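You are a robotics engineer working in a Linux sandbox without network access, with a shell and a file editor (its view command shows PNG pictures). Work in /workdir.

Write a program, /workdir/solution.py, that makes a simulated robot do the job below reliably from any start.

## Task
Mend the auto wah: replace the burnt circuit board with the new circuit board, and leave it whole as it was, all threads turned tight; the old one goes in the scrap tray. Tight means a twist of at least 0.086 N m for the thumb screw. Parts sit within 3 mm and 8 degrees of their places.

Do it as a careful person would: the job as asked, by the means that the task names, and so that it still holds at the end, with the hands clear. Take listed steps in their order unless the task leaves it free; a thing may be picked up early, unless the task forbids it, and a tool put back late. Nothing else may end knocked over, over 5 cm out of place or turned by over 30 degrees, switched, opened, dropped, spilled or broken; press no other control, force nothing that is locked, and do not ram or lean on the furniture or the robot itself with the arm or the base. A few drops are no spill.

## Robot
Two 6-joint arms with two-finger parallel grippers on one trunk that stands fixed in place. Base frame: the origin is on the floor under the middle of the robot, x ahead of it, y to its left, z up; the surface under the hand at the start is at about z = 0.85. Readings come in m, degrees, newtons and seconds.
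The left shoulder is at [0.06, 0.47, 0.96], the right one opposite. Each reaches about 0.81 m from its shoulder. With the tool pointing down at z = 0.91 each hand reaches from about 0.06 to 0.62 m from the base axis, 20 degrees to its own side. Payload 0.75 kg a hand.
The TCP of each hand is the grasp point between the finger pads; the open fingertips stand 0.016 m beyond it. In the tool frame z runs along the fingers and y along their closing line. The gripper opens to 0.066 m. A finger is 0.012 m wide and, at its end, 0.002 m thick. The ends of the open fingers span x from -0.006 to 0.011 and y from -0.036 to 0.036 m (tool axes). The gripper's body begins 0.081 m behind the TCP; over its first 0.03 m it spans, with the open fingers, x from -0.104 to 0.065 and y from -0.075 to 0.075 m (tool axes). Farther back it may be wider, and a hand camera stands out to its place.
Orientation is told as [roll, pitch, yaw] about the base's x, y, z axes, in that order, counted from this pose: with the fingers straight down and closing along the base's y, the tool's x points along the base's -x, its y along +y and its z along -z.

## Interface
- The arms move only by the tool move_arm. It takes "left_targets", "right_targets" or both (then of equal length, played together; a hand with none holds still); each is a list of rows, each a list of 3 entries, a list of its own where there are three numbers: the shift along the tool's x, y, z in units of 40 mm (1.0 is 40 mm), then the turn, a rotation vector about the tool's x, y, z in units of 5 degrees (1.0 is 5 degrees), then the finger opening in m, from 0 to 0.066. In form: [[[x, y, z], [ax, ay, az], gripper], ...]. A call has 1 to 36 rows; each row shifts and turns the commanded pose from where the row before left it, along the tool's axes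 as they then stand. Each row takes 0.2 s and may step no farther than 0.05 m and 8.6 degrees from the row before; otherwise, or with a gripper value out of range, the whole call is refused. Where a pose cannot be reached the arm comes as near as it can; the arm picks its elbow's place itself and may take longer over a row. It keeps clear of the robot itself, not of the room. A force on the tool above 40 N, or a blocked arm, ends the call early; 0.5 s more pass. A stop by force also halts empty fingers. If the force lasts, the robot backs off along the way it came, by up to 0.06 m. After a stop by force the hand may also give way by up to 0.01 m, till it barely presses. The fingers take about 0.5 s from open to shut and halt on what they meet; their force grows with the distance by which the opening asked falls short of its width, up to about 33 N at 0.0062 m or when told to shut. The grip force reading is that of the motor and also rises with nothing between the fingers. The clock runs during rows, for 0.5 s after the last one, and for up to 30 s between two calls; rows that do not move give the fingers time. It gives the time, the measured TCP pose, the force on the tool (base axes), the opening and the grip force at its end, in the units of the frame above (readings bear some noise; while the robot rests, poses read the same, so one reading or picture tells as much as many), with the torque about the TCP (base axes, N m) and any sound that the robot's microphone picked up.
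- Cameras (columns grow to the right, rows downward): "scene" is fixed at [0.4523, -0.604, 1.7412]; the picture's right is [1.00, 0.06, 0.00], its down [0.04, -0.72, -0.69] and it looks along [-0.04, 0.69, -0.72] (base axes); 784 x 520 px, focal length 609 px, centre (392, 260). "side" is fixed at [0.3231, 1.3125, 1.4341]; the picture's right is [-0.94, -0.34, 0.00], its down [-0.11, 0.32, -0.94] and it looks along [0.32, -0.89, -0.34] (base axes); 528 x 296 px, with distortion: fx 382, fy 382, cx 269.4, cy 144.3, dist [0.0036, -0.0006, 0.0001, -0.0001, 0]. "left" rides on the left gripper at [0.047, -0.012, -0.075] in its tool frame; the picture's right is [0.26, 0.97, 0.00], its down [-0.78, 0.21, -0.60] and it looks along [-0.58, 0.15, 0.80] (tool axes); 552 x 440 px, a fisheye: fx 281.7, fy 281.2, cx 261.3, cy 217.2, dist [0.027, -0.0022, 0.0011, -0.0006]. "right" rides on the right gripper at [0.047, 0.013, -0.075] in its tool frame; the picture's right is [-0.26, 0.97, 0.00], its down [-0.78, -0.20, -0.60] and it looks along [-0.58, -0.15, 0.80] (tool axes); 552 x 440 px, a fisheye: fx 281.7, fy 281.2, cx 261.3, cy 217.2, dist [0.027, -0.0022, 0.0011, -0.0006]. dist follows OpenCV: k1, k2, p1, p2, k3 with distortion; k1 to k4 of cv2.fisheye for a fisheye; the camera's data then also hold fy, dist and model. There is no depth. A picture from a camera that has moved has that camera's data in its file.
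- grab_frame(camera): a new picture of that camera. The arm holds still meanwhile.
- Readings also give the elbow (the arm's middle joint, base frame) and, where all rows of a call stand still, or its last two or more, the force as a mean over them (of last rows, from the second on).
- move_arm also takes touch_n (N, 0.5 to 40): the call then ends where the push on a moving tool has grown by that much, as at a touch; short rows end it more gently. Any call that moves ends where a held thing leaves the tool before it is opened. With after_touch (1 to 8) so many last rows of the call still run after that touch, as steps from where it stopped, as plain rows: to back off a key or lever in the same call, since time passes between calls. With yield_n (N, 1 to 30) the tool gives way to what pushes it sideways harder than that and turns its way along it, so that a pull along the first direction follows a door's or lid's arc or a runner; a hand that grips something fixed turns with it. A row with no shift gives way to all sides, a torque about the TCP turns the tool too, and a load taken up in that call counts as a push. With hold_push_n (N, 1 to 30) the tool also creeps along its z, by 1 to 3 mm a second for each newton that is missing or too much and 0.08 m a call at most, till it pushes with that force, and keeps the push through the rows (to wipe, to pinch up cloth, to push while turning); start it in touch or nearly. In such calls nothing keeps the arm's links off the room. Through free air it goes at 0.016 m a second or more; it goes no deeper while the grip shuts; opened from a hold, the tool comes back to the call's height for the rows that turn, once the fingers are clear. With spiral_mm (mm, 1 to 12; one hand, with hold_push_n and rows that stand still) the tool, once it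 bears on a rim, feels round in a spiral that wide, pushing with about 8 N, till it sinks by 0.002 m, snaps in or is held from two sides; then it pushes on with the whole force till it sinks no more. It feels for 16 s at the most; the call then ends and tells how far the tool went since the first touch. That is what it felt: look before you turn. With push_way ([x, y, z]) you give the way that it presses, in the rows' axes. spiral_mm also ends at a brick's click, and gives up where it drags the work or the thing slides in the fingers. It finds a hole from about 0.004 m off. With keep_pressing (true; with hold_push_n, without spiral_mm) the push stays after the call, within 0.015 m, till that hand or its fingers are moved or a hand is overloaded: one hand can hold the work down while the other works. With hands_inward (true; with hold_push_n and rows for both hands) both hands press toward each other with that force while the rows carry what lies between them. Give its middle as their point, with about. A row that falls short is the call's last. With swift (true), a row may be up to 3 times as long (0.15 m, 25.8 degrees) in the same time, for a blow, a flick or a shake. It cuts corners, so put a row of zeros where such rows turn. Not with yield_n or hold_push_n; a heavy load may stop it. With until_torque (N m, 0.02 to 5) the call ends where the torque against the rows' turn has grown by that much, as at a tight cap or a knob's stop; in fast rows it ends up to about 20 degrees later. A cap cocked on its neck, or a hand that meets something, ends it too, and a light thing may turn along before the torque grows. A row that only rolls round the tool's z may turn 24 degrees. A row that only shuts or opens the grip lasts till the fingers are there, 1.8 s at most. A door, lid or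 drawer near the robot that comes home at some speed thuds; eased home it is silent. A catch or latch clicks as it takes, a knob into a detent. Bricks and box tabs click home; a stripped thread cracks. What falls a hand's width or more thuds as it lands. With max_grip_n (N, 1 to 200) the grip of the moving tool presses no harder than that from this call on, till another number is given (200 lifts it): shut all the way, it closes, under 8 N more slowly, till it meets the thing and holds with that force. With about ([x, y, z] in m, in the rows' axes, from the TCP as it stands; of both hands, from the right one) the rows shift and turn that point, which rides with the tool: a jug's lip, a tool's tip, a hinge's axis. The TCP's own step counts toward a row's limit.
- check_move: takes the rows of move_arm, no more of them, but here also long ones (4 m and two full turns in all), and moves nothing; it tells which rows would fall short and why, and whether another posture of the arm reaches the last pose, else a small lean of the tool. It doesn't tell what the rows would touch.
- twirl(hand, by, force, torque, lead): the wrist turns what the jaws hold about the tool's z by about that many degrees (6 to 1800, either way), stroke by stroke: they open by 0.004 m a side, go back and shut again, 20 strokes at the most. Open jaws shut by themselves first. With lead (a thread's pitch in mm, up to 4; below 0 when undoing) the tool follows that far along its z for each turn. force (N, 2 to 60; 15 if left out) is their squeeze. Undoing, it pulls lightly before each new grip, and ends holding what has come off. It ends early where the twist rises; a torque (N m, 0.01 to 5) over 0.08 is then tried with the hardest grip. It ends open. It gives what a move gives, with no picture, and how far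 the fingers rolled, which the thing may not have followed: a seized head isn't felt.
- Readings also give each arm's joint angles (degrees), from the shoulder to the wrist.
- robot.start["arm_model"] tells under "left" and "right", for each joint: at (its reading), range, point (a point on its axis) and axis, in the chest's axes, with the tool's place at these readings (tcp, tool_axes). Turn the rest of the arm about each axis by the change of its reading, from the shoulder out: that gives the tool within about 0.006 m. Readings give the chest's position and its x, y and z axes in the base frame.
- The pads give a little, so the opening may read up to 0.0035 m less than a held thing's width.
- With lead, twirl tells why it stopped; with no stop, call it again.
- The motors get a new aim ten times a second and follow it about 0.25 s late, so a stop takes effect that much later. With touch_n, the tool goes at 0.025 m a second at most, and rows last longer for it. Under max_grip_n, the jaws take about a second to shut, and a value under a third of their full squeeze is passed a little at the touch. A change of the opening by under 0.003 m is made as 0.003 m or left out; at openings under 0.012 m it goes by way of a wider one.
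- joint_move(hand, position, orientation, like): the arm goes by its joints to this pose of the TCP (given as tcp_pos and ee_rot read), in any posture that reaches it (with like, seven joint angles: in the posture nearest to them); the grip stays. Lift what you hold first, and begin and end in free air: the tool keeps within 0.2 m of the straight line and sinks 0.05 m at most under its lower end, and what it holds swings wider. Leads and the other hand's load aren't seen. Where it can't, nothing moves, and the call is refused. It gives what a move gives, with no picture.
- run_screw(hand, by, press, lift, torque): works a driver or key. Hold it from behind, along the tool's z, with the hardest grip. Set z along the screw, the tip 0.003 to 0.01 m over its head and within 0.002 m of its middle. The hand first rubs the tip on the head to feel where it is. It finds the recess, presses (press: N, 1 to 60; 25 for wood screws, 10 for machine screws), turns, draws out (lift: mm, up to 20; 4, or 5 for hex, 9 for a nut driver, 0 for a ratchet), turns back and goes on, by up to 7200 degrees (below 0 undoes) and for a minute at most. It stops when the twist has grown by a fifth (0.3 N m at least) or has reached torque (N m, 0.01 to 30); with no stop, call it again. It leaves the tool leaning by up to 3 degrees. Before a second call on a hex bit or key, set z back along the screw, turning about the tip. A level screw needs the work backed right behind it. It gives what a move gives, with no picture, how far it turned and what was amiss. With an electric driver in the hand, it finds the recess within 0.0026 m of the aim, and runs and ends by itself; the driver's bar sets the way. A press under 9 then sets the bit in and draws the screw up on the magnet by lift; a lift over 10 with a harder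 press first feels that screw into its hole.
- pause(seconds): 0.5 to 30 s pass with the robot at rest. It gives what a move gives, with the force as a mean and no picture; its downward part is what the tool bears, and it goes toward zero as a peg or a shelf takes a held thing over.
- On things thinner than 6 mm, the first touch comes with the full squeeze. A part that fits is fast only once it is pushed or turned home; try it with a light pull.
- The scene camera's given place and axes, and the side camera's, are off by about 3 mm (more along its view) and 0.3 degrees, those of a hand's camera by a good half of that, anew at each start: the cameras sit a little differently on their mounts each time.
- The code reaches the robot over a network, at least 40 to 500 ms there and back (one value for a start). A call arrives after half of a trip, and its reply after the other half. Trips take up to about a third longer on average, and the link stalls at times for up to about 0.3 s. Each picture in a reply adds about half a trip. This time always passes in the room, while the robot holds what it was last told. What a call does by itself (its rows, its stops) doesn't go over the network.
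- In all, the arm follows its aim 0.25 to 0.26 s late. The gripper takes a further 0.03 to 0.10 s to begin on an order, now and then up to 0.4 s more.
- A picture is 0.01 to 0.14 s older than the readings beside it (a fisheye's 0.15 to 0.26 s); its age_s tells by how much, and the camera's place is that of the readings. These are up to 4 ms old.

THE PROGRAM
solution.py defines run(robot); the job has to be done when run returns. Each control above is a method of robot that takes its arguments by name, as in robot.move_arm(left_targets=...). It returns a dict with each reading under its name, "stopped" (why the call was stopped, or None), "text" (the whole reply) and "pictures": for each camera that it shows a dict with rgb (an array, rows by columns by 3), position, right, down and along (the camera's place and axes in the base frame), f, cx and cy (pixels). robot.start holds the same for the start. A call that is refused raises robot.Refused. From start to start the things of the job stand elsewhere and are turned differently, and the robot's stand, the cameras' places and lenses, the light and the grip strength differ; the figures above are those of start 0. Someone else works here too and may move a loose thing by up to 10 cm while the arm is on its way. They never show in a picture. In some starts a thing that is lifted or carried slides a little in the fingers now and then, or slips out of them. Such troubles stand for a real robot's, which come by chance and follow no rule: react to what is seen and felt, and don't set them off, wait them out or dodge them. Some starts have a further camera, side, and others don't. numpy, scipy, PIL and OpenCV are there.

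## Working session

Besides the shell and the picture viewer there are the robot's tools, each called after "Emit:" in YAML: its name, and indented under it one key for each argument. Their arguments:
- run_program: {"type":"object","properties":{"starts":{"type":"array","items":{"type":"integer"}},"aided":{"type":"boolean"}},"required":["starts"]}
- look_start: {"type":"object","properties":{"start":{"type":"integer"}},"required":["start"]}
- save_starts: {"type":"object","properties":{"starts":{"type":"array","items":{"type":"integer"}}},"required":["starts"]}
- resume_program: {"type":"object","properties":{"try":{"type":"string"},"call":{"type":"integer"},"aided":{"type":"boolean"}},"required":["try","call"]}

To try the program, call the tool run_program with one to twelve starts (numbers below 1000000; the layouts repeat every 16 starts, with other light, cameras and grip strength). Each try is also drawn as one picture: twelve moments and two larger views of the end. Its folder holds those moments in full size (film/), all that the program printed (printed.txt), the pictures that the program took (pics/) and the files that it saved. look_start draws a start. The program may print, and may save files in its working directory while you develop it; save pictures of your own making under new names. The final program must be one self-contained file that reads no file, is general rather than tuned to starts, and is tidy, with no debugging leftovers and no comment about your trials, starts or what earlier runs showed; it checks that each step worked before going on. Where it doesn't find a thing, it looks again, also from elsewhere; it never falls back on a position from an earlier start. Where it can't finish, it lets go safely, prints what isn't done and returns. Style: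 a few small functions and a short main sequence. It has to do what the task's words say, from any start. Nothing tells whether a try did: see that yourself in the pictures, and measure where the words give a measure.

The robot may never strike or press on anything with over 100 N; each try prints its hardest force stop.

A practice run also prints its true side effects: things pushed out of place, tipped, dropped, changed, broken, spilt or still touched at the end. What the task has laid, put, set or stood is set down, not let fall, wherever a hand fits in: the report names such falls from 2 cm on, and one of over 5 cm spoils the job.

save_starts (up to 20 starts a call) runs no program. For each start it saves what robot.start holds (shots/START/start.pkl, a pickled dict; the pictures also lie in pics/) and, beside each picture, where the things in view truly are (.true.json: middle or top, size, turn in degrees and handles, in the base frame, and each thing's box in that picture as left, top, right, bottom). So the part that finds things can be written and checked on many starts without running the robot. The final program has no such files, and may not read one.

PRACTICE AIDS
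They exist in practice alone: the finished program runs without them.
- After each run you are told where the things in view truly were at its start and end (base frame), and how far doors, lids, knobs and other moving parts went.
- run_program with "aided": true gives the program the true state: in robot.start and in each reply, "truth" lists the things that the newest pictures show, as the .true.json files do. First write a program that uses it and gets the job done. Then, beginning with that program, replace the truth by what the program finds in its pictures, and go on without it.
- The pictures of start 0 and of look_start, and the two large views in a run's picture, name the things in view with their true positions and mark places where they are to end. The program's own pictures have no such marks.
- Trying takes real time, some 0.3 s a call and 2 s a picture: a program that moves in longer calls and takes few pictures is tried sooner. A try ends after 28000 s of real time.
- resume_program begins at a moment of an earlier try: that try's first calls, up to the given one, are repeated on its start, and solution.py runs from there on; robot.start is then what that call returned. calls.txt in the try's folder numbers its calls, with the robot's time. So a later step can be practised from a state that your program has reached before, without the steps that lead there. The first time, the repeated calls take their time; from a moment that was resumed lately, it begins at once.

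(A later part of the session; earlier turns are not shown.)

```bash
cd /workdir; cat src/f_moves.py src/g_job.py
```

```text
# ---------------------------------------------------------------- picking and placing

# Where to aim, off a seat's middle and in thirds of its leeway, one time after another until a thing goes in.
OFFSETS = [(0, 0), (0, 0), (1, 0), (-1, 0), (0, 1), (0, -1), (1, 1), (-1, -1), (1, -1), (-1, 1), (2, 0), (-2, 0)]


def drawn_back(tool):
    """The pose from which the camera sees at travel height what it would see from tool."""
    return tool @ pose((0, 0, (TRAVEL - tool[2, 3]) / tool[2, 2]))


def visit(bench, hand, thing, tool):
    """Fly over a thing, as for a pose of the tool, and look at it; if it isn't there, search for it."""
    bench.use(hand)
    hand.opening, hand.error = WIDE, hand.anchor
    hand.fly(drawn_back(tool))
    spreads = bench.context(thing)
    if thing.root() is not bench.case:
        spreads[thing.root()] = LYING
    if not bench.look(hand, spreads, search=40):
        missing = thing if any(other.seen for other in spreads) else thing.root()
        bench.find(missing, missing.world(), 0.13, hand)
        raise Trouble(f"the {missing.name} was not where it had been")


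def hover(bench, hand, goal, thing):
    """Steer to goal(), which each picture of a thing makes more exact; tells whether that was seen."""
    for _ in range(3):
        hand.settle(goal())
        seen = bench.look(hand, bench.context(thing)) or bench.look(hand, bench.context(thing), search=10)
        if hand.is_at(goal(), 2.5 * MM):
            break
    return seen


def pick(bench, hand, thing, grip):
    def goal(height=0):
        return raised(thing.world() @ grip, height)

    hand.opening = thing.grip.opening
    hand.shift(goal(35 * MM))
    seen = hover(bench, hand, lambda: goal(22 * MM), thing)
    if not (seen and hand.glide(goal(12 * MM)) and bench.look(hand, bench.context(thing))):
        raise Trouble(f"the {thing.name} has shifted")
    if not hand.glide(goal(), 2 * TOUCH):
        raise Trouble(f"the fingers don't get down to the {thing.name}")
    hand.grip(thing)
    thing.pass_to(hand)
    hand.shift(raised(hand.tool, 14 * MM), 3 * MM)
    hand.rise()


def pass_gate(bench, hand, seat, goal, gate, offset):
    """Take the held thing down past a height at which it can get caught; tells whether the way was free."""
    hand.glide(goal(gate + 11 * MM, offset))
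    bench.look(hand, bench.context(seat.on))
    hand.glide(goal(gate + 2 * MM, offset))
    return hand.glide(goal(gate - 3.5 * MM, offset), TOUCH)


def insert(bench, hand, thing, seat, goal):
    """Lower the held thing until it is seen to sit; where it gets caught, lift it and aim a little aside."""
    for offset in np.array(OFFSETS) * seat.leeway / 3:
        hand.rise()
        hover(bench, hand, lambda: goal(seat.gates[0] + 22 * MM), seat.on)
        if not thing.seen:
            raise Trouble(f"the {thing.name} has slipped in the fingers")
        if all(pass_gate(bench, hand, seat, goal, gate, offset) for gate in seat.gates):
            hand.touch_down()
            bench.look(hand, bench.context(seat.on))
            debug_print("   DOWN at", (-hand.miss(goal()) / U).round(1), seat.fits(thing))  # DEV
            if seat.fits(thing):
                return
        debug_print("   CAUGHT", thing.name, offset / MM, (-hand.miss(goal()) / U).round(1))  # DEV
        debug_truth(bench, thing)  # DEV
    raise Trouble(f"the {thing.name} doesn't go home")


def put(bench, hand, thing, seat, frame):
    """Set the held thing on a seat or on the mat; tells whether it was seen there afterwards."""
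    def goal(height=0, offset=(0, 0)):
        return pose((*offset, height)) @ (frame if seat is None else seat.on.world() @ frame) @ inv(thing.frame)

    hand.fly(goal())
    bench.look(hand, {})
    if seat:
        insert(bench, hand, thing, seat, goal)
    else:
        hand.settle(goal(22 * MM), 3 * MM)
        hand.glide(goal(8 * MM))
        hand.touch_down()
        debug_print("   DOWN at", (-hand.miss(goal()) / U).round(1))  # DEV
    hand.release(thing.grip.opening)
    thing.on, thing.frame = seat and seat.on, frame
    hand.shift(raised(hand.tool, 25 * MM), 5 * MM)
    hand.opening = WIDE
    hand.shift(raised(hand.tool, 10 * MM))
    seen = bench.look(hand, {**bench.context(thing), thing: UNSURE if seat else LYING}, search=16)
    if seen and seat and seat.holds(thing):
        thing.frame = frame
    debug_truth(bench, thing)  # DEV
    return seen


def move(bench, thing, seat=None):
    """Take a thing one stage on its way to a seat, or to the mat; tells whether it got through that stage."""
    hand, grip, seat, frame = bench.plan(thing, seat)
    elsewhere = seat and seat.on.root() is not thing.root()
    if elsewhere:                           # the empty hand goes there first, to learn how its readings are off
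        visit(bench, hand, seat.on, seat.on.world() @ frame @ grip)
        hover(bench, hand, lambda: raised(seat.on.world() @ frame @ grip, seat.gates[0] + 15 * MM), seat.on)
    error, planned = hand.error, thing.world()
    visit(bench, hand, thing, planned @ grip)
    if (abs(step_to(thing.world(), planned)) > spread(15, 15, 8, 8)).any():
        return False
    pick(bench, hand, thing, grip)
    if elsewhere:
        hand.error = error
    return put(bench, hand, thing, seat, frame)


def bring(bench, thing, seat):
    return seat.holds(thing) or (move(bench, thing, seat) and seat.holds(thing))


def let_go(bench):
    """After a mishap: set down what a hand still holds, or else note where it fell and free the fingers."""
    for hand in bench.hands:
        thing = bench.load(hand)
        if hand.opening and not thing:
            continue
        hand.wait()
        if thing and not hand.opening and abs(hand.gap - thing.grip.width) < 3 * MM:
            put(bench, hand, thing, *bench.place_for(hand, thing))
            continue
        if thing:
            thing.on, thing.frame = None, flat(*thing.world()[:2, 3], TABLE + thing.base, yaw_of(thing.world()))
        hand.release(min(hand.gap + 8 * MM, WIDE))
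        hand.rise()
        if thing:
            bench.find(thing, thing.frame, 0.13, hand)


# ---------------------------------------------------------------- the thumb screws

def head_grip(screw, yaw, height=0):
    return upright(carry(screw.world(), (0, 0, 3.5 * MM + TIP + height)), yaw)


def go_to_screw(bench, screw):
    """Bring the nearer hand over a screw, with its fingers a little wider than the head."""
    hand = min(bench.hands, key=lambda h: norm(h.arm(head_grip(screw, 0))))
    visit(bench, hand, screw, head_grip(screw, 0))
    hand.opening = screw.grip.opening
    if not hover(bench, hand, lambda: head_grip(screw, 0, 14 * MM), screw):
        raise Trouble("a thumb screw has shifted")
    return hand


def take_head(bench, hand, screw, roll):
    """Wind the wrist back to this angle and grip the head; tells how high that stands over its seat."""
    hand.wind(roll)
    if not hover(bench, hand, lambda: head_grip(screw, heading(hand.tool), 11 * MM), screw):
        raise Trouble("a thumb screw has shifted")
    hand.glide(head_grip(screw, heading(hand.tool)))
    hand.grip(screw)
    return screw.frame[2, 3] - SCREW_SEATS[0][2, 3]


def undo(bench, screw):
    """Turn a screw back until it has risen out of its thread."""
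    hand, heights = go_to_screw(bench, screw), []
    while len(heights) < 14:
        heights.append(take_head(bench, hand, screw, -ROLL))
        hand.send(hand.rolls(hand.aim, ROLL))
        debug_reply(hand, "turned %.1f" % (heights[-1] / MM))  # DEV
        hand.release(screw.grip.opening)
        if len(heights) >= 8 and min(heights[-4:]) > THREAD / 2:
            return True
    raise Trouble("a thumb screw doesn't come loose")


def tighten(bench, screw):
    """Turn a screw in until its head is down and, twice running, it won't follow a twist well over the one asked for."""
    hand, refusals = go_to_screw(bench, screw), 0
    for twist in [0.15] * 13 + [0.11] * 5:  # fingers that slip on the head before the first still reach the second
        height = take_head(bench, hand, screw, ROLL)
        hand.send(hand.rolls(raised(hand.aim, -1.5 * MM), -ROLL, 9.5 * DEG), until_torque=twist)
        debug_reply(hand, "turned %.1f by %.0f" % (height / MM, (ROLL - hand.rolled(hand.tool)) / DEG))  # DEV
        refusals = refusals + 1 if height < THREAD / 2 and hand.rolled(hand.tool) > ROLL - 30 * DEG else 0
        hand.release(screw.grip.opening)
        if refusals == 2:
            debug_truth(bench, screw)  # DEV
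            return True
    raise Trouble("a thumb screw doesn't get tight")


# ---------------------------------------------------------------- the job

def survey(bench):
    """Find the pedal, the new board and the tray, and show the pedal to each hand that can work at it."""
    bench.find(bench.case, flat(0.38, 0.05, 0), 0.25)
    for thing in (bench.new, bench.tray):
        bench.find(thing, flat(0.38, bench.case.frame[1, 3] - 0.15, 0), 0.25)
    view, doubt = upright(bench.case.frame[:3, 3], 0), spread(15, 0, 0, 0.5)
    for hand in sorted(bench.hands, key=lambda h: norm(h.arm(view))):
        if np.isfinite(hand.strain(bench.case.frame @ bench.plate.grip.tools)).any():
            bench.use(hand)
            hand.fly(view)
            if not bench.look(hand, {bench.plate: FIXED, bench.case: doubt}, search=50):
                raise Trouble("the pedal was not recognised from close by")
            doubt = FIXED
    return True


def open_pedal(bench):
    if not move(bench, bench.plate):
        return False
    bench.old.on, bench.old.frame = bench.case, BOARD_SEAT
    bench.battery.on, bench.battery.frame = bench.old, BATTERY_SEAT
    return True


def steps(bench):
    """What to do, in order; each function tells whether it saw its step done."""
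    in_tray = Seat(bench.tray, [flat(0, 0, TRAY_FLOOR, yaw * DEG) for yaw in (0, 15, -15, 90, -90, 180, 165, -165)],
                   [12], leeway=8)
    on_pins = Seat(bench.case, [BOARD_SEAT], [24, 8])
    in_pocket = Seat(bench.new, [BATTERY_SEAT], [6.5])
    on_case = Seat(bench.case, [np.eye(4)], [4.5])
    in_holes = [Seat(bench.plate, [raised(seat, THREAD)], [8], leeway=3) for seat in SCREW_SEATS]
    first, second = bench.screws
    return [
        ("find the things", survey),
        ("undo the first screw", undo, first),
        ("put the first screw in the rack", bring, first, first.home),
        ("undo the second screw", undo, second),
        ("put the second screw in the rack", bring, second, second.home),
        ("take off the back plate", open_pedal),
        ("take out the battery", move, bench.battery),
        ("take out the burnt board", move, bench.old, in_tray),
        ("fit the new board", bring, bench.new, on_pins),
        ("put the battery back", bring, bench.battery, in_pocket),
        ("put the back plate on", bring, bench.plate, on_case),
        ("put the first screw back", bring, first, in_holes[0]),
        ("put the second screw back", bring, second, in_holes[1]),
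        ("tighten the first screw", tighten, first),
        ("tighten the second screw", tighten, second),
        ("put the burnt board in the scrap tray", bring, bench.old, in_tray),
    ]


def attempt(bench, step, *things, tries=8):
    """Try a step until it is done, each time with empty hands."""
    for _ in range(tries):
        try:
            let_go(bench)
            if step(bench, *things):
                return True
        except (Trouble, bench.robot.Refused) as trouble:
            print(f"Setback: {trouble}.")
            debug_trouble(bench, trouble)  # DEV
    return False


def withdraw(bench):
    bench.use(None)
    return True


def run(robot):
    robot = Proxy(robot)  # DEV
    bench = Bench(robot)
    to_do = steps(bench)
    debug_resume(bench, to_do)  # DEV
    while to_do and attempt(bench, *to_do[0][1:]):
        to_do.pop(0)
        if debug_step(bench, to_do): break  # DEV
    attempt(bench, withdraw)
    print("Not done: " + ", ".join(step[0] for step in to_do) + "." if to_do else "The auto wah is mended.")
    debug_truth(bench)  # DEV
```

```bash
cd /workdir; cat src/z_dev.py mk.sh dev/sum.sh
```

```text
import pickle, os, copy, sys
np.set_printoptions(precision=4, suppress=True, linewidth=200)
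DBG = dict(n=0, quiet=False, last=None, call=0)
RESUME = None   # (run folder, call)
STOP = None
_Picture_init = Picture.__init__
def _init(self, data):
    _Picture_init(self, data); self.data = data
Picture.__init__ = _init
U = spread(1, 1, 1, 1)
def debug_print(*a):
    if DBG['quiet']: return
    if 'log' not in DBG: DBG['log'] = open('log.txt', 'w')
    print(*a, file=DBG['log'], flush=True)
def debug_reply(hand, tag):
    l = hand.reply; h = hand.side
    ex = [x for x in l['text'].split('\n') if not x.startswith(('left_', 'right_', 'chest', 'clock', 'left joints', 'right joints', 'stops so far'))]
    if ex or tag != 'send':
        debug_print('#%d' % DBG['call'], tag, h, 't=%.1f' % l['clock'], 'tool', hand.tool[:3, 3], l[h + '_ee_rot'], 'F', l[h + '_wrist_force'], 'T', l[h + '_ft_torque'], 'gap', l[h + '_finger_gap'], l[h + '_grip_force'], ' | '.join(ex))
def debug_miss(hand, goal, before, turns, slope, touching):
    debug_print('   miss', (hand.miss(goal) / U).round(1), 'bias', (hand.bias / U).round(1), 'touch' if touching else '')
    with open('moves.pkl', 'ab') as f:
        pickle.dump(dict(side=hand.side, call=DBG['call'], before=before, read=hand.read, aim=hand.aim, turns=turns, slope=slope, slope2=hand.jacobian(), touching=touching,
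                         bias=hand.bias.copy(), miss=hand.miss(goal), joints=hand.joints, shoulder=hand.shoulder, F=hand.reply[hand.side + '_wrist_force']), f)
def debug_glide(hand, trace, slack):
    debug_print('   glide' + ('!' if slack < 0.012 else ''), ' '.join('%.1f,%.1f,%.1f/%.1f' % (*(m[:3] / MM), lag / MM) for m, lag in trace), 'rot', (trace[-1][0][3:] / DEG).round(1))
def _state(bench):
    ids = {x: k for k, x in enumerate(bench.things + bench.hands)}
    return dict(things=[(ids.get(t.on), t.frame) for t in bench.things], passed=[t.passed for t in bench.things],
                hands=[{k: v for k, v in vars(h).items() if k not in ('robot', 'rest')} for h in bench.hands])
def _restore(bench, state):
    every = bench.things + bench.hands
    for t, (on, frame) in zip(bench.things, state['things']): t.on, t.frame = None if on is None else every[on], frame
    for t, f in zip(bench.things, state.get('passed', ())): t.passed = f
    for h, d in zip(bench.hands, state['hands']): vars(h).update(d)
def debug_shot(hand, picture, spreads=(), search=0, tag=''):
    bench = DBG['bench']
    d = dict(pic=_pack(dict(pictures=dict(p=picture.data)))['pictures']['p'], cam=hand.side, tag=tag or DBG.get('step', ''), state=_state(bench),
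             spreads=[(bench.things.index(t), s) for t, s in dict(spreads).items()], truth=DBG.get('truth'), search=search, call=DBG['call'])
    DBG['last'] = d; DBG['lastpic'] = picture; DBG['dump'] = bool(spreads)
    DBG['n'] += 1; pickle.dump(d, open('shot%03d.pkl' % DBG['n'], 'wb'))
    if not spreads: debug_print('   SHOT', DBG['n'], '#%d' % DBG['call'], hand.side)
def debug_fit(picture, edges, close):
    picture.fit = [(e[2], e[5], c) for e, c in zip(edges, close)]
    if DBG.get('lastpic') is picture:
        DBG['last']['fit'] = picture.fit
        pickle.dump(DBG['last'], open('shot%03d.pkl' % DBG['n'], 'wb'))
def _show(t):
    f = t.frame
    if isinstance(t.on, Hand): f = pose(turn=POINT_DOWN) @ f
    r = Rotation.from_matrix(f[:3, :3]).as_euler('xyz', degrees=True)
    return '%s %.2f %s %s' % (t.name.split()[-1], t.match, (f[:3, 3] / MM).round(1).tolist(), r.round(1).tolist())
def debug_look(hand, spreads):
    debug_print('   LOOK', DBG['n'], '#%d' % DBG['call'], hand.side, (hand.error / U).round(1), ' | '.join(_show(t) for t in spreads))
def debug_plan(bench, thing, hand, grip, goal, cost):
    g = thing.grip.tools[grip]
    debug_print('   PLAN', thing.name, bench.hands[hand].side, 'yaw', round(heading(g) / DEG), 'lean', round(np.arcsin((spin((0, 0, -heading(g))) @ g[:3, 2])[0]) / DEG),
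                'to', goal[0] and goal[0].on.name, goal[1][:3, 3], round(yaw_of(goal[1]) / DEG), 'cost %.2f' % cost)
def debug_truth(bench, thing=None):
    if 'truth' not in bench.robot.start: return
    for t in bench.robot.grab_frame(camera='scene')['truth']:
        names = ('board', 'blue batt', 'plate', 'screw', 'pedal case', 'scrap') if thing is None else (thing.name.split()[0].replace('battery', 'blue batt'), 'pedal case')
        if any(n in t['name'] for n in names) and 'centre' in t:
            debug_print('   TRUE', t['name'], t['centre'], t['yaw'], t['tilt'], t['foot_top_z'])
def debug_step(bench, to_do):
    DBG['step'] = to_do[0][0] if to_do else 'end'
    clock = max(h.reply['clock'] for h in bench.hands)
    debug_print('=== STEP', DBG['step'], '#%d' % DBG['call'], 't=%.0f' % clock)
    pickle.dump((len(to_do), DBG['n'], _state(bench)), open('ckpt%04d.pkl' % DBG['call'], 'wb'))
    DBG['to_do'] = to_do
    return STOP is not None and STOP in DBG['step']
def debug_trouble(bench, trouble):
    debug_print('!!! TROUBLE', trouble, '#%d' % DBG['call'], 't=%.0f' % max(h.reply['clock'] for h in bench.hands))
    debug_truth(bench)
    if 'to_do' in DBG: pickle.dump((len(DBG['to_do']), DBG['n'], _state(bench)), open('ckpt%04d.pkl' % DBG['call'], 'wb'))
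    DBG['troubles'] = DBG.get('troubles', 0) + 1
    if DBG['troubles'] > MAX_TROUBLES: raise SystemError('too many troubles')
MAX_TROUBLES = 8
def debug_resume(bench, to_do):
    DBG['bench'] = bench
    if RESUME:
        left, DBG['n'], state = pickle.load(open('/workdir/runs/%s/ckpt%04d.pkl' % RESUME, 'rb'))
        _restore(bench, state); del to_do[:len(to_do) - left]; DBG['call'] = RESUME[1]
    DBG['to_do'] = to_do
def _pack(r):
    r = dict(r)
    if r.get('pictures'):
        r['pictures'] = {c: {**p, 'rgb': cv2.imencode('.png', p['rgb'])[1]} for c, p in r['pictures'].items()}
    return r
class Proxy:
    def __init__(self, robot):
        self.robot = robot; self.Refused = robot.Refused
        self.start = pickle.load(open('/workdir/runs/%s/start.pkl' % RESUME[0], 'rb')) if RESUME else robot.start
        pickle.dump(self.start, open('start.pkl', 'wb'))
    def __getattr__(self, name):
        def call(**k):
            DBG['call'] += 1
            r = getattr(self.robot, name)(**k)
            if r.get('truth'): DBG['truth'] = r['truth']
            return r
        return call
#!/bin/bash
# mk.sh [python line to append]
cd /workdir; cat src/[a-y]_*.py src/z_dev.py > solution.py; for l in "$@"; do echo "$l" >> solution.py; done; python3 -m py_compile solution.py
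#!/bin/bash
# sum.sh NNN : short account of a batch
for d in /workdir/runs/$1_*; do echo "--- $(basename $d)"
awk '/STEP/{s=$3" "$4" "$5" "$6" "$7; gsub(/the /,"",s); sub(/ #.*/,"",s)} /TROUBLE|CAUGHT/{x=$0; sub(/^ */,"",x); gsub(/  */," ",x); sub(/; the commanded pose is now the measured one/,"",x); print "   " s ": " substr(x,1,150)}' $d/log.txt | head -${2:-12}
grep -E "STEP (undo|tighten)|turned" $d/log.txt | awk '/STEP/{printf " | "; next} {if ($4=="by") printf "%s ", ($5>=329?".":$5); else printf "%s ", $3}'; echo
done
```

```bash
cd /workdir; dev/sum.sh 026 20
```

```text
--- 026_start16
 | -0.5 0.4 1.2 1.8 2.2 2.9 3.6 3.2  | -1.2 -0.7 -0.2 0.8 1.2 1.6 2.1 2.5 3.2 3.0  | . . . . . . 200 20 3  | . . . . . 49 . 163 32 11 9 
--- 026_start17
   put burnt board in: !!! TROUBLE the burnt board has shifted #1059 t=1503
   put burnt board in: !!! TROUBLE the burnt board was not where it had been #1079 t=1541
   put burnt board in: CAUGHT burnt board [0. 0.] [ 0.1 0. 13.7 0.2 -0.5 -0.2]
 | 0.1 1.3 1.5 2.3 2.7 3.1 3.6 4.1  | -1.0 0.5 0.3 1.4 2.3 2.1 3.5 3.6  | . . . . . . 214 13 16  | . . . . . . 62 151 4 7 
--- 026_start18
 | -0.2 0.5 1.3 1.9 2.5 3.1 3.9 3.6  | -0.0 0.8 1.1 1.8 2.5 2.9 3.5 3.7  | . . . . . . 211 20 5  | . . . . . . 202 17 4 
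--- 026_start21
   take off back plate: !!! TROUBLE the left hand was stopped: stopped in row 2 (left hand): the held thing left the tool #349 t=449
   fit new board: !!! TROUBLE the new board has shifted #534 t=638
   fit new board: !!! TROUBLE the new board was not where it had been #552 t=669
   fit new board: CAUGHT new board [0. 0.] [ 1.4 0.2 23.3 0.5 0.1 -0.2]
   fit new board: CAUGHT new board [0. 0.] [ 0.8 0.8 7.7 0.8 -0.3 -0.2]
   put battery back: CAUGHT battery [0. 0.] [ 0.1 -0.8 2.3 -6.3 -4.9 -0.6]
   put battery back: CAUGHT battery [0. 0.] [ 0.2 -0.3 2.4 -6. -4.9 0.1]
   put battery back: CAUGHT battery [0.6667 0. ] [ 0.4 -0.2 2. -6.1 -5.5 -0. ]
   put battery back: CAUGHT battery [-0.6667 0. ] [-0.3 -0.6 2.4 -6. -4.8 -0.3]
   put battery back: CAUGHT battery [0. 0.6667] [ 0. -0. 2.2 -5.7 -5.1 -0.2]
   put battery back: CAUGHT battery [ 0. -0.6667] [-0.1 -0.5 2.5 -6.5 -4.5 -0.1]
   put battery back: CAUGHT battery [0.6667 0.6667] [ 0.1 -0.4 2.5 -6.6 -4.9 -0.1]
   put battery back: CAUGHT battery [-0.6667 -0.6667] [-0.6 -0.9 5. -6. -4.8 -0.3]
   put battery back: CAUGHT battery [ 0.6667 -0.6667] [ 0.3 -1.1 2.3 -6.3 -4.9 -0.3]
   put battery back: CAUGHT battery [-0.6667 0.6667] [-0.6 -0.2 2.2 -6.5 -5.3 -0.2]
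   put battery back: CAUGHT battery [1.3333 0. ] [ 0.4 -0.1 2.1 -6. -5.3 -0.3]
   put battery back: CAUGHT battery [-1.3333 0. ] [-1.3 -0.6 2.4 -6.2 -4.8 -0.4]
   put battery back: !!! TROUBLE the battery doesn't go home #960 t=1037
 | -0.3 0.3 1.0 1.7 2.4 3.0 3.6 3.8  | -0.6 -0.0 0.6 1.1 1.9 2.6 3.3 3.9 4.1  | . . . . . . 214 8 10  | . . . . . . 216 6 5 
--- 026_start22
 | -0.3 0.4 1.1 1.7 2.3 3.0 3.6 3.4  | -0.6 0.1 0.8 1.3 1.9 2.6 3.3 3.0 3.7  | . . . . . 174 . 34 6 7  | . . . . . . 216 2 7 
--- 026_start25
   put battery back: CAUGHT battery [0. 0.] [ 3.1 0.7 3.1 1. -7.2 2.4]
 | 0.3 0.7 1.5 2.2 2.6 3.5 4.3 3.9  | -0.1 0.1 0.9 1.5 1.4 1.8 2.9 2.8 3.4 3.8  | . . . . . . 213 22 5  | . . . . . . 212 23 7 
--- 026_start26
   put battery back: CAUGHT battery [0. 0.] [ -0.6 -0.8 11.1 -15.6 10.4 -0.2]
   put battery back: CAUGHT battery [0. 0.] [-0.3 -0.6 10.4 -8.2 -3.6 -0.2]
   put battery back: CAUGHT battery [0.6667 0. ] [ 0.6 -0.3 8.9 -5.5 -5.7 0.4]
   put battery back: CAUGHT battery [-0.6667 0. ] [ 1. -0.6 8.9 -5.1 -6.1 0. ]
   put battery back: CAUGHT battery [0. 0.6667] [ 0.6 -0. 9.3 -7.7 -5.7 0.4]
   put battery back: CAUGHT battery [ 0. -0.6667] [ 0.3 -2. 8.9 -7.2 -4.9 -0.2]
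   put battery back: CAUGHT battery [0.6667 0.6667] [ 0.7 -0.1 9. -6. -4.9 0.2]
   put battery back: CAUGHT battery [-0.6667 -0.6667] [-0.5 -2. 8. -7. -5.8 -0.1]
   put battery back: CAUGHT battery [ 0.6667 -0.6667] [ 0.6 -1.7 8.1 -5.9 -5.7 -0.1]
   put battery back: CAUGHT battery [-0.6667 0.6667] [-0. 0.7 9.3 -6. -4.6 0. ]
   put battery back: CAUGHT battery [1.3333 0. ] [ 2.5 -1.6 8.1 -6.7 -5.5 0.1]
   put battery back: CAUGHT battery [-1.3333 0. ] [-1.3 -0.6 9. -6.6 -5.3 0.2]
   put battery back: !!! TROUBLE the battery doesn't go home #850 t=1098
   put battery back: CAUGHT battery [0. 0.] [-0.7 -0.7 0.2 -4.3 0.6 1.5]
 | 0.0 0.6 1.1 1.8 2.5 3.2 3.7 4.5  | -0.8 -0.1 0.5 1.0 1.6 2.2 3.1 3.2 3.2  | . . . . . . 214 3 4  | . . . . . . . 118 4 5 
--- 026_start27
   fit new board: !!! TROUBLE the new board has shifted #571 t=680
 | 0.2 0.3 1.1 1.7 2.6 3.0 4.0 3.8  | -0.8 -0.4 0.3 1.0 1.6 2.2 2.8 2.9 3.7  | . . . . . . 212 5 22  | . . . . 60 . . 41 55 62 5 18 
--- 026_start28
 | -0.0 0.8 1.4 1.7 2.5 3.2 4.1 4.0  | -1.2 0.1 0.7 0.8 1.8 1.6 2.2 3.2 4.3 3.6  | . . . . . . 219 18 20  | . . . . . . 211 15 17 
--- 026_start31
   put second screw in: CAUGHT thumb screw [0. 0.] [ 0.1 -0.6 4.7 -1.3 -0.3 0. ]
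   put second screw in: CAUGHT thumb screw [0. 0.] [ 0.1 -0.7 4.6 -0.4 -0.5 -0.5]
   put second screw in: CAUGHT thumb screw [1.3333 0. ] [ 0.6 -1. 4.4 -0.3 -0.5 -0.2]
   put second screw in: CAUGHT thumb screw [-1.3333 0. ] [-0. -0.8 4.4 -0.7 -0. -0.3]
   put second screw in: CAUGHT thumb screw [0. 1.3333] [-1. 0.3 5.7 -1. -0.2 -0.1]
   put second screw in: CAUGHT thumb screw [ 0. -1.3333] [ 0.3 -1.1 4.3 -0.2 -0.6 0. ]
   put second screw in: CAUGHT thumb screw [1.3333 1.3333] [-0.7 0. 5.6 -0.5 -0.8 -0.1]
   put second screw in: CAUGHT thumb screw [-1.3333 -1.3333] [-1.3 -2.8 11.7 -0.7 -0.4 -0.4]
   put second screw in: CAUGHT thumb screw [ 1.3333 -1.3333] [ 1.5 -1.4 10.4 0.2 -0.5 0.1]
   put second screw in: CAUGHT thumb screw [-1.3333 1.3333] [ 0.8 -1.3 3.9 -0.1 -0.4 -0.2]
   put second screw in: CAUGHT thumb screw [2.6667 0. ] [ 5.5 -1.5 11.6 -0.6 -0.6 0.3]
   put second screw in: CAUGHT thumb screw [-2.6667 0. ] [-1.8 -1.4 11.5 -0.7 -0.6 -0.4]
   put second screw in: !!! TROUBLE the thumb screw doesn't go home #605 t=672
   put second screw in: CAUGHT thumb screw [0. 0.] [ 1.5 -1. 3.5 -0.4 -0.4 -0.1]
   put second screw in: CAUGHT thumb screw [0. 0.] [-0.5 -0.3 5.1 -0.3 -0.5 -0.5]
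   put second screw in: CAUGHT thumb screw [1.3333 0. ] [ 1.7 -0.9 3.6 -0.6 -0.6 -0.1]
   put second screw in: CAUGHT thumb screw [-1.3333 0. ] [ 0.9 -0.5 3.8 -1. -0.5 0. ]
   put second screw in: CAUGHT thumb screw [0. 1.3333] [-0.7 -0.2 5.3 -0.3 -0.4 -0.2]
   put second screw in: CAUGHT thumb screw [ 0. -1.3333] [ 0.1 -1.3 10.9 0. -0.5 -0.1]
   put second screw in: CAUGHT thumb screw [1.3333 1.3333] [ 1.9 0.7 12.4 -0.4 -0.5 -0. ]
 | -0.2 0.5 1.0 1.6 2.2 2.8 3.5 3.5  | -1.1 0.1 0.2 1.2 1.5 1.8 3.0 3.3 4.1 4.0  | . . . . . . 209 29 7  | . . . . . . 231 6 7 
```

```bash
cd /workdir; awk '/STEP put the second screw in the rack/{p=1} /STEP take off/{p=0} p' runs/026_start31/log.txt | cut -c1-260 | head -120
```

```text
=== STEP put the second screw in the rack #278 t=372
   PLAN thumb screw left yaw 0 lean 12 to screw rack [ 0.    -0.022 -0.001] 0 cost 1.28
   miss [-0.   0.4 -5.9  0.3  0.1 -0. ] bias [ 0.8 -2.5  1.7 -0.3 -0.1  0.5] 
   miss [-0.2  0.2  4.4 -0.3 -0.3 -0. ] bias [ 0.7 -2.4  4.4 -0.4 -0.2  0.4] 
   LOOK 32 #283 left [ 0.9 -0.5  0.2  2.   0.1 -2.7] screw 0.78 [0.0, -51.0, 6.9] [0.0, 0.0, 0.0] | plate 0.97 [0.0, 0.0, 0.0] [0.0, 0.0, 0.0]
   miss [ 1.7  0.5  2.3  0.1 -0.2 -0. ] bias [ 1.4 -2.2  5.4 -0.4 -0.2  0.4] 
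   miss [-0.9  1.2 -1.9  0.1  0.5  0.1] bias [ 1.1 -1.8  4.6 -0.3 -0.1  0.5] 
   LOOK 33 #287 left [ 0.9 -0.6  0.3  2.   0.1 -2.7] screw 0.78 [0.0, -51.0, 6.9] [0.0, 0.0, 0.0] | plate 0.97 [0.0, 0.0, 0.0] [0.0, 0.0, 0.0]
   glide -0.6,1.5,-11.9/0.0 0.4,0.2,-5.6/-3.3 0.4,0.3,-3.1/-2.8 1.0,-0.6,3.0/-5.9 rot [-0.6  0.2  0.3]
   LOOK 34 #292 left [ 0.9 -0.8  0.1  2.   0.  -2.7] screw 0.75 [0.0, -51.0, 6.8] [0.0, 0.0, 0.0] | plate 0.95 [0.0, 0.0, 0.0] [0.0, 0.0, 0.0]
   glide! 0.8,-0.4,-9.0/0.0 -0.0,0.4,-9.2/2.7 -0.0,-0.0,-6.6/3.1 0.6,-0.7,-0.8/0.4 0.3,-0.5,-0.9/0.7 0.2,-0.3,-1.0/1.5 0.2,-0.2,-1.0/2.3 0.1,-0.2,-1.2/3.5 -0.7,-0.3,-1.4/4.9 -0.8,-0.1,-1.5/6.4 -1.5,1.1,-1.5/7.9 -0.3,-0.4,5.3/2.6 rot [-0.1  0.4  0.1]
#304 gripped left t=397.3 tool [0.4075 0.0163 0.9298] [-1.8, -12.6, 2.9] F [6.7, -10.7, 1.8] T [0.15, 0.22, 0.04] gap 0.0144 32.6 
   miss [ 1.2  0.2  0.  -0.2 -0.3  0.2] bias [ 1.6 -1.7  4.6 -0.4 -0.2  0.5] 
   miss [-0.8  0.9 -7.8  0.6  0.5 -0.1] bias [ 1.4 -1.5  0.1 -0.1  0.   0.5] 
   SHOT 35 #309 left
   load screw 0.80 [-2.2, -0.0, -15.0] [-0.2, 12.6, 0.1] [0.8]
   miss [ 0.1 -0.7  2.1 -0.2 -0.1 -0. ] bias [ 1.4 -1.7  1.  -0.2 -0.   0.5] 
   miss [ 0.6 -3.3  0.8  0.1 -0.1 -0.2] bias [ 1.5 -4.   1.3 -0.2 -0.   0.4] 
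   miss [ 1.2 -2.6  1.2  0.1 -0.2  0.2] bias [ 2.1 -5.5  1.7 -0.2  0.   0.5] 
   miss [ 0.6  0.   1.   0.2 -0.4  0.1] bias [ 2.2 -5.5  2.  -0.2 -0.   0.5] 
   load screw 1.00 [-2.2, 0.0, -14.8] [-0.2, 12.6, 0.1] [1.0]
   LOOK 36 #315 left [ 1.  -1.4  0.6  2.1 -0.1 -2.8] rack 1.00 [-75.3, -1.3, -41.5] [0.0, 0.0, -0.1] | plate 0.98 [0.0, 0.0, 0.0] [0.0, 0.0, 0.0]
   glide -0.2,-0.6,-10.9/0.0 -0.1,-0.7,-8.6/0.6 -0.3,-0.5,-4.9/-0.4 -0.5,1.8,-4.1/1.7 -1.4,3.5,-3.7/4.2 -0.4,2.2,0.6/2.9 rot [ 0.5 -0.3  0.2]
   load screw 1.00 [-2.2, 0.1, -14.9] [-0.2, 12.6, 0.1] [1.0]
   LOOK 37 #322 left [ 0.9 -1.6  0.6  2.1 -0.2 -2.8] rack 1.00 [-75.3, -1.7, -41.5] [0.0, 0.0, -0.1] | plate 0.93 [0.0, 0.0, 0.0] [0.0, 0.0, 0.0]
   glide -0.1,1.9,-7.9/0.0 0.3,1.7,-6.1/1.2 0.8,0.9,-2.6/0.7 0.8,0.7,-0.8/1.5 0.2,-0.0,0.1/1.4 rot [ 0.6 -0.2  0. ]
   glide! 0.2,-0.0,-5.4/0.0 -0.3,0.6,-2.9/-0.3 -0.0,0.0,-1.3/0.3 0.3,-0.7,1.0/-0.7 rot [ 0.6 -0.3 -0.1]
   glide! 0.0,0.0,-20.0/0.0 -0.3,0.2,-18.3/1.0 -0.5,0.8,-15.8/1.2 -0.6,0.9,-15.8/3.9 -0.6,0.9,-15.9/6.7 rot [0.7 0.6 0.2]
   load screw 0.73 [-2.3, -0.0, -14.6] [-0.2, 12.6, 0.1] [0.73, 0.67]
   LOOK 38 #335 left [ 0.8 -1.9  0.6  2.  -0.2 -2.7] rack 0.00 [-75.3, -1.7, -41.5] [0.0, 0.0, -0.1] | plate 0.89 [0.0, 0.0, 0.0] [0.0, 0.0, 0.0]
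   DOWN at [ 0.1 -0.6  4.7 -1.3 -0.3  0. ] False
   CAUGHT thumb screw [0. 0.] [ 0.1 -0.6  4.7 -1.3 -0.3  0. ]
   TRUE thumb screw [0.335, 0.092, 0.865] 28.0 0 [0.854, 0.876]
   TRUE thumb screw [0.335, 0.048, 0.869] -93.0 1 [0.858, 0.88]
   TRUE wah pedal case [0.409, 0.071, 0.883] -90.0 0 [0.858, 0.908]
   miss [-0.4  1.   1.6 -0.4 -0.2 -0.3] bias [ 2.1 -5.   2.6 -0.3 -0.1  0.4] 
   miss [-2.4  4.2  2.   0.1  0.  -0.1] bias [ 0.7 -2.   3.5 -0.3 -0.1  0.4] 
   miss [ 0.2 -2.2 -1.7  0.3  0.2  0.1] bias [ 0.8 -3.2  2.8 -0.2 -0.   0.4] 
   miss [ 2.5 -1.8 -0.5  0.4 -0.4  0.1] bias [ 2.2 -4.2  2.7 -0.1 -0.1  0.5] 
   miss [ 1.6 -1.4 -0.3  0.1 -0.3  0.2] bias [ 2.9 -4.8  2.6 -0.1 -0.2  0.5] 
   load screw 1.00 [-2.2, 0.0, -14.8] [-0.2, 12.6, 0.1] [1.0]
   LOOK 39 #343 left [ 1.1 -1.9  0.8  2.  -0.2 -2.7] rack 1.00 [-75.2, -1.7, -41.5] [0.0, 0.0, -0.1] | plate 0.98 [0.0, 0.0, 0.0] [0.0, 0.0, 0.0]
   glide 1.0,-1.3,-11.4/0.0 0.5,-0.8,-8.3/-0.6 -0.1,-0.1,-5.7/-0.7 -1.1,1.6,-4.0/0.6 -2.5,2.6,-3.9/3.5 -3.1,2.1,-2.3/4.9 -2.7,1.7,-0.1/5.0 rot [ 0.4  0.3 -0.3]
   load screw 0.93 [-2.3, 0.1, -14.8] [-0.2, 12.6, 0.1] [0.93]
   LOOK 40 #351 left [ 1.1 -2.   0.6  2.  -0.3 -2.6] rack 1.00 [-75.3, -1.9, -41.5] [0.0, 0.0, -0.1] | plate 0.93 [0.0, 0.0, 0.0] [0.0, 0.0, 0.0]
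   glide -2.4,1.5,-8.7/0.0 -1.9,0.9,-5.2/-0.5 -0.7,-0.8,-0.5/-2.2 rot [0.2 0.2 0.3]
   glide! -0.7,-0.8,-6.0/0.0 -0.1,-0.3,-5.0/1.1 0.2,-0.2,-2.7/0.9 -0.5,0.7,-1.5/1.9 0.1,-0.1,0.8/1.1 rot [0.3 0.2 0.3]
   glide! 0.0,0.0,-20.0/0.0 -0.2,0.3,-17.2/-0.1 0.3,-0.4,-15.8/1.2 0.2,-0.3,-15.8/3.7 -0.1,0.3,-15.7/6.1 rot [0.1 0.3 0.1]
   load screw 0.73 [-2.3, -0.1, -14.6] [-0.2, 12.6, 0.1] [0.73, 0.73]
   LOOK 41 #363 left [ 1.1 -2.2  0.6  2.  -0.3 -2.6] rack 0.00 [-75.3, -1.9, -41.5] [0.0, 0.0, -0.1] | plate 0.91 [0.0, 0.0, 0.0] [0.0, 0.0, 0.0]
   DOWN at [ 0.1 -0.7  4.6 -0.4 -0.5 -0.5] False
   CAUGHT thumb screw [0. 0.] [ 0.1 -0.7  4.6 -0.4 -0.5 -0.5]
   TRUE thumb screw [0.335, 0.092, 0.865] 28.0 0 [0.854, 0.876]
   TRUE thumb screw [0.335, 0.048, 0.869] -93.0 1 [0.858, 0.879]
   TRUE wah pedal case [0.409, 0.071, 0.883] -90.0 0 [0.858, 0.908]
   miss [-0.1  0.4  1.4 -0.3 -0.2 -0.2] bias [ 2.8 -4.6  3.1 -0.2 -0.2  0.5] 
   miss [-1.7  3.1  0.   0.1 -0.   0.1] bias [ 2.1 -2.6  3.1 -0.2 -0.2  0.5] 
   miss [-1.1 -0.5 -1.9  0.3  0.5  0.2] bias [ 1.7 -2.8  2.4 -0.1 -0.   0.6] 
   load screw 1.00 [-2.2, 0.0, -14.9] [-0.2, 12.6, 0.1] [1.0]
   LOOK 42 #369 left [ 1.  -1.9  0.7  2.  -0.3 -2.6] rack 1.00 [-75.2, -1.8, -41.5] [0.0, 0.0, -0.1] | plate 0.98 [0.0, 0.0, 0.0] [0.0, 0.0, 0.0]
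   glide 0.4,-1.0,-12.4/0.0 0.3,-0.8,-8.9/-0.9 -0.2,-0.2,-5.3/-1.9 -0.3,0.5,-3.5/-0.8 -0.2,-0.1,-0.6/-0.7 rot [0.3 0.5 0.1]
   load screw 0.93 [-2.3, 0.1, -14.8] [-0.2, 12.6, 0.1] [0.93]
   LOOK 43 #375 left [ 1.1 -1.9  0.4  2.  -0.3 -2.6] rack 1.00 [-75.1, -1.9, -41.5] [0.0, 0.0, -0.1] | plate 0.91 [0.0, 0.0, 0.0] [0.0, 0.0, 0.0]
   glide -0.2,-0.2,-9.0/0.0 -0.1,-0.4,-6.3/0.3 0.1,-0.5,-3.5/0.3 -0.3,-0.0,-0.8/0.4 -0.4,-0.1,-0.1/0.5 rot [0.3 0.5 0. ]
   glide! -0.4,-0.1,-5.6/0.0 0.1,-0.4,-2.9/-0.5 0.5,-0.3,-1.6/0.2 0.9,-0.2,1.2/-1.3 rot [0.1 0.4 0.1]
   glide! 0.0,0.0,-20.0/0.0 -0.1,0.3,-17.4/0.1 -0.1,0.7,-15.9/1.3 -0.2,0.8,-15.9/4.0 -0.2,0.9,-15.8/6.6 rot [0.2 0.1 0.1]
   load screw 0.80 [-2.3, 0.0, -14.7] [-0.2, 12.6, 0.1] [0.8, 0.8]
   LOOK 44 #388 left [ 1.1 -2.2  0.6  2.  -0.3 -2.6] rack 0.00 [-75.1, -1.9, -41.5] [0.0, 0.0, -0.1] | plate 0.91 [0.0, 0.0, 0.0] [0.0, 0.0, 0.0]
   DOWN at [ 0.6 -1.   4.4 -0.3 -0.5 -0.2] False
   CAUGHT thumb screw [1.3333 0.    ] [ 0.6 -1.   4.4 -0.3 -0.5 -0.2]
   TRUE thumb screw [0.335, 0.092, 0.865] 28.0 0 [0.854, 0.876]
   TRUE thumb screw [0.336, 0.047, 0.869] -93.0 0 [0.858, 0.879]
   TRUE wah pedal case [0.409, 0.071, 0.883] -90.0 0 [0.858, 0.908]
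   miss [ 0.8 -1.4  1.3 -0.3 -0.1  0.1] bias [ 2.  -3.4  2.8 -0.2 -0.   0.6] 
   miss [-1.6  2.8 -0.2 -0.1 -0.1  0.1] bias [ 1.3 -1.7  2.8 -0.2 -0.1  0.6] 
   miss [-0.4 -2.4 -0.6 -0.1  0.2 -0.2] bias [ 1.2 -3.   2.6 -0.2 -0.   0.6] 
   miss [ 0.7 -2.2 -0.9 -0.2 -0.1 -0.2] bias [ 1.4 -4.   2.3 -0.3 -0.   0.5] 
   miss [ 1.   0.1  0.8  0.1 -0.3  0.1] bias [ 1.8 -4.   2.5 -0.4 -0.2  0.5] 
   load screw 1.00 [-2.2, 0.1, -14.9] [-0.2, 12.6, 0.1] [1.0]
   LOOK 45 #396 left [ 1.3 -2.   0.5  2.  -0.3 -2.7] rack 1.00 [-75.1, -1.9, -41.5] [0.0, 0.0, -0.1] | plate 0.93 [0.0, 0.0, 0.0] [0.0, 0.0, 0.0]
   glide -1.3,1.3,-9.9/0.0 -1.4,1.5,-8.8/1.9 -0.4,0.4,-5.8/1.9 0.1,-0.3,-2.9/2.0 0.2,-0.3,-1.1/2.9 -0.0,-0.3,-0.2/3.0 rot [ 0.8 -0.2  0.3]
   load screw 1.00 [-2.2, 0.1, -14.9] [-0.2, 12.6, 0.1] [1.0]
   LOOK 46 #403 left [ 1.3 -1.9  0.4  2.  -0.3 -2.7] rack 1.00 [-74.9, -1.8, -41.5] [0.0, 0.0, -0.0] | plate 0.93 [0.0, 0.0, 0.0] [0.0, 0.0, 0.0]
   glide 0.3,-0.4,-8.8/0.0 0.5,-0.1,-5.6/-0.5 0.7,-0.1,-2.5/-0.7 0.1,0.6,1.3/-2.3 rot [ 0.5 -0.3 -0.4]
   glide! 0.1,0.6,-4.2/0.0 -0.2,0.8,-3.0/1.1 -0.2,0.5,-1.9/2.2 -0.7,0.5,-0.7/2.9 rot [ 0.7 -0.2  0.1]
   glide! 0.0,0.0,-20.0/0.0 -0.1,-1.0,-17.5/0.2 -0.3,-1.0,-14.6/-0.4 -0.2,-0.9,-14.0/1.3 -0.3,-0.8,-13.9/3.6 -0.6,0.0,-13.9/6.0 rot [-0.   0.3  0.2]
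   load screw 0.73 [-2.3, -0.0, -14.5] [-0.2, 12.6, 0.1] [0.73, 0.71]
   LOOK 47 #416 left [ 1.5 -2.1  0.4  2.1 -0.3 -2.7] rack 0.00 [-74.9, -1.8, -41.5] [0.0, 0.0, -0.0] | plate 0.91 [0.0, 0.0, 0.0] [0.0, 0.0, 0.0]
   DOWN at [-0.  -0.8  4.4 -0.7 -0.  -0.3] False
   CAUGHT thumb screw [-1.3333  0.    ] [-0.  -0.8  4.4 -0.7 -0.  -0.3]
   TRUE thumb screw [0.335, 0.092, 0.865] 28.0 0 [0.854, 0.876]
   TRUE thumb screw [0.335, 0.048, 0.869] -93.0 1 [0.858, 0.879]
   TRUE wah pedal case [0.409, 0.071, 0.883] -90.0 0 [0.858, 0.908]
   miss [ 0.1  0.1  0.8 -0.1 -0.2  0.1] bias [ 1.8 -4.   2.8 -0.4 -0.2  0.6] 
   miss [-1.1  1.7  0.   0.   0.   0. ] bias [ 1.3 -3.2  2.8 -0.4 -0.2  0.6] 
   miss [-1.7 -2.1 -1.4  0.1  0.4 -0.1] bias [ 0.6 -4.3  2.3 -0.4 -0.1  0.5] 
   miss [ 0.4 -1.4  0.   0.1 -0.3 -0.4] bias [ 0.8 -4.8  2.3 -0.4 -0.1  0.4] 
   load screw 1.00 [-2.2, 0.0, -14.9] [-0.2, 12.6, 0.1] [1.0]
   LOOK 48 #423 left [ 1.4 -1.9  0.5  2.1 -0.4 -2.6] rack 1.00 [-75.0, -1.8, -41.5] [0.0, 0.0, -0.1] | plate 0.91 [0.0, 0.0, 0.0] [0.0, 0.0, 0.0]
   glide 0.6,0.2,-10.9/0.0 0.3,1.1,-10.2/2.2 -0.5,2.7,-9.8/4.8 0.4,1.5,-6.1/4.1 0.8,1.1,-3.3/4.3 1.0,1.2,-1.6/5.6 0.1,0.8,1.3/4.3 rot [ 0.6 -0.2  0.2]
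   load screw 1.00 [-2.2, 0.1, -14.9] [-0.2, 12.6, 0.1] [1.0]
   LOOK 49 #431 left [ 1.4 -1.9  0.3  2.1 -0.4 -2.7] rack 1.00 [-74.9, -1.7, -41.5] [0.0, 0.0, -0.0] | plate 0.91 [0.0, 0.0, 0.0] [0.0, 0.0, 0.0]
   glide 0.1,0.5,-7.0/0.0 0.9,-0.3,-4.5/0.5 -0.5,-0.4,-0.7/-0.7 rot [ 0.5 -0.3  0. ]
   glide! -0.5,-0.4,-6.2/0.0 -0.6,0.0,-5.3/1.2 -1.0,0.1,-3.4/1.5 -0.6,0.0,-1.6/1.9 -0.8,0.6,-1.1/3.0 -0.2,0.5,0.4/2.6 rot [ 0.9 -0.2 -0.2]
   glide! 0.0,0.0,-20.0/0.0 0.2,0.0,-18.7/1.4 0.4,0.2,-15.5/0.9 0.1,0.2,-14.9/3.0 0.1,0.3,-14.9/5.7 rot [0.1 0.4 0.2]
   load screw 0.71 [-3.0, -0.0, -13.0] [-0.2, 12.6, 0.1] [0.67, 0.71]
   LOOK 50 #444 left [ 1.5 -2.   0.2  2.1 -0.4 -2.7] rack 0.00 [-74.9, -1.7, -41.5] [0.0, 0.0, -0.0] | plate 0.87 [0.0, 0.0, 0.0] [0.0, 0.0, 0.0]
   DOWN at [-1.   0.3  5.7 -1.  -0.2 -0.1] False
   CAUGHT thumb screw [0.     1.3333] [-1.   0.3  5.7 -1.  -0.2 -0.1]
   TRUE thumb screw [0.335, 0.092, 0.865] 28.0 0 [0.854, 0.876]
   TRUE thumb screw [0.335, 0.049, 0.869] -93.0 1 [0.858, 0.88]
   TRUE wah pedal case [0.409, 0.071, 0.883] -90.0 0 [0.858, 0.908]
   miss [ 0.8 -0.1  1.1 -0.2 -0.4  0.1] bias [ 1.  -4.8  2.7 -0.5 -0.2  0.4] 
   miss [-1.3  1.9  1.9 -0.   0.1  0. ] bias [ 0.5 -3.9  3.4 -0.5 -0.2  0.4] 
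   miss [ 0.   1.1 -2.6  0.3  0.4 -0.1] bias [ 0.5 -3.6  2.2 -0.3 -0.1  0.4] 
   load screw 1.00 [-2.2, 0.1, -14.8] [-0.2, 12.6, 0.1] [1.0]
   LOOK 51 #450 left [ 1.6 -1.8  0.3  2.1 -0.4 -2.6] rack 1.00 [-74.9, -1.8, -41.5] [0.0, 0.0, -0.0] | plate 0.93 [0.0, 0.0, 0.0] [0.0, 0.0, 0.0]
   glide -1.2,-0.6,-11.7/0.0 0.1,-0.1,-9.4/0.7 -0.0,-0.2,-5.7/0.0 -0.0,-0.1,-3.5/0.8 -0.0,-0.3,-1.1/1.4 0.1,-0.1,0.2/1.1 rot [ 0.3  0.4 -0. ]
   load screw 1.00 [-2.2, 0.1, -14.9] [-0.2, 12.6, 0.1] [1.0]
   LOOK 52 #457 left [ 1.7 -1.7 -0.   2.1 -0.4 -2.6] rack 1.00 [-74.9, -1.9, -41.5] [0.0, 0.0, -0.0] | plate 0.98 [0.0, 0.0, 0.0] [0.0, 0.0, 0.0]
```

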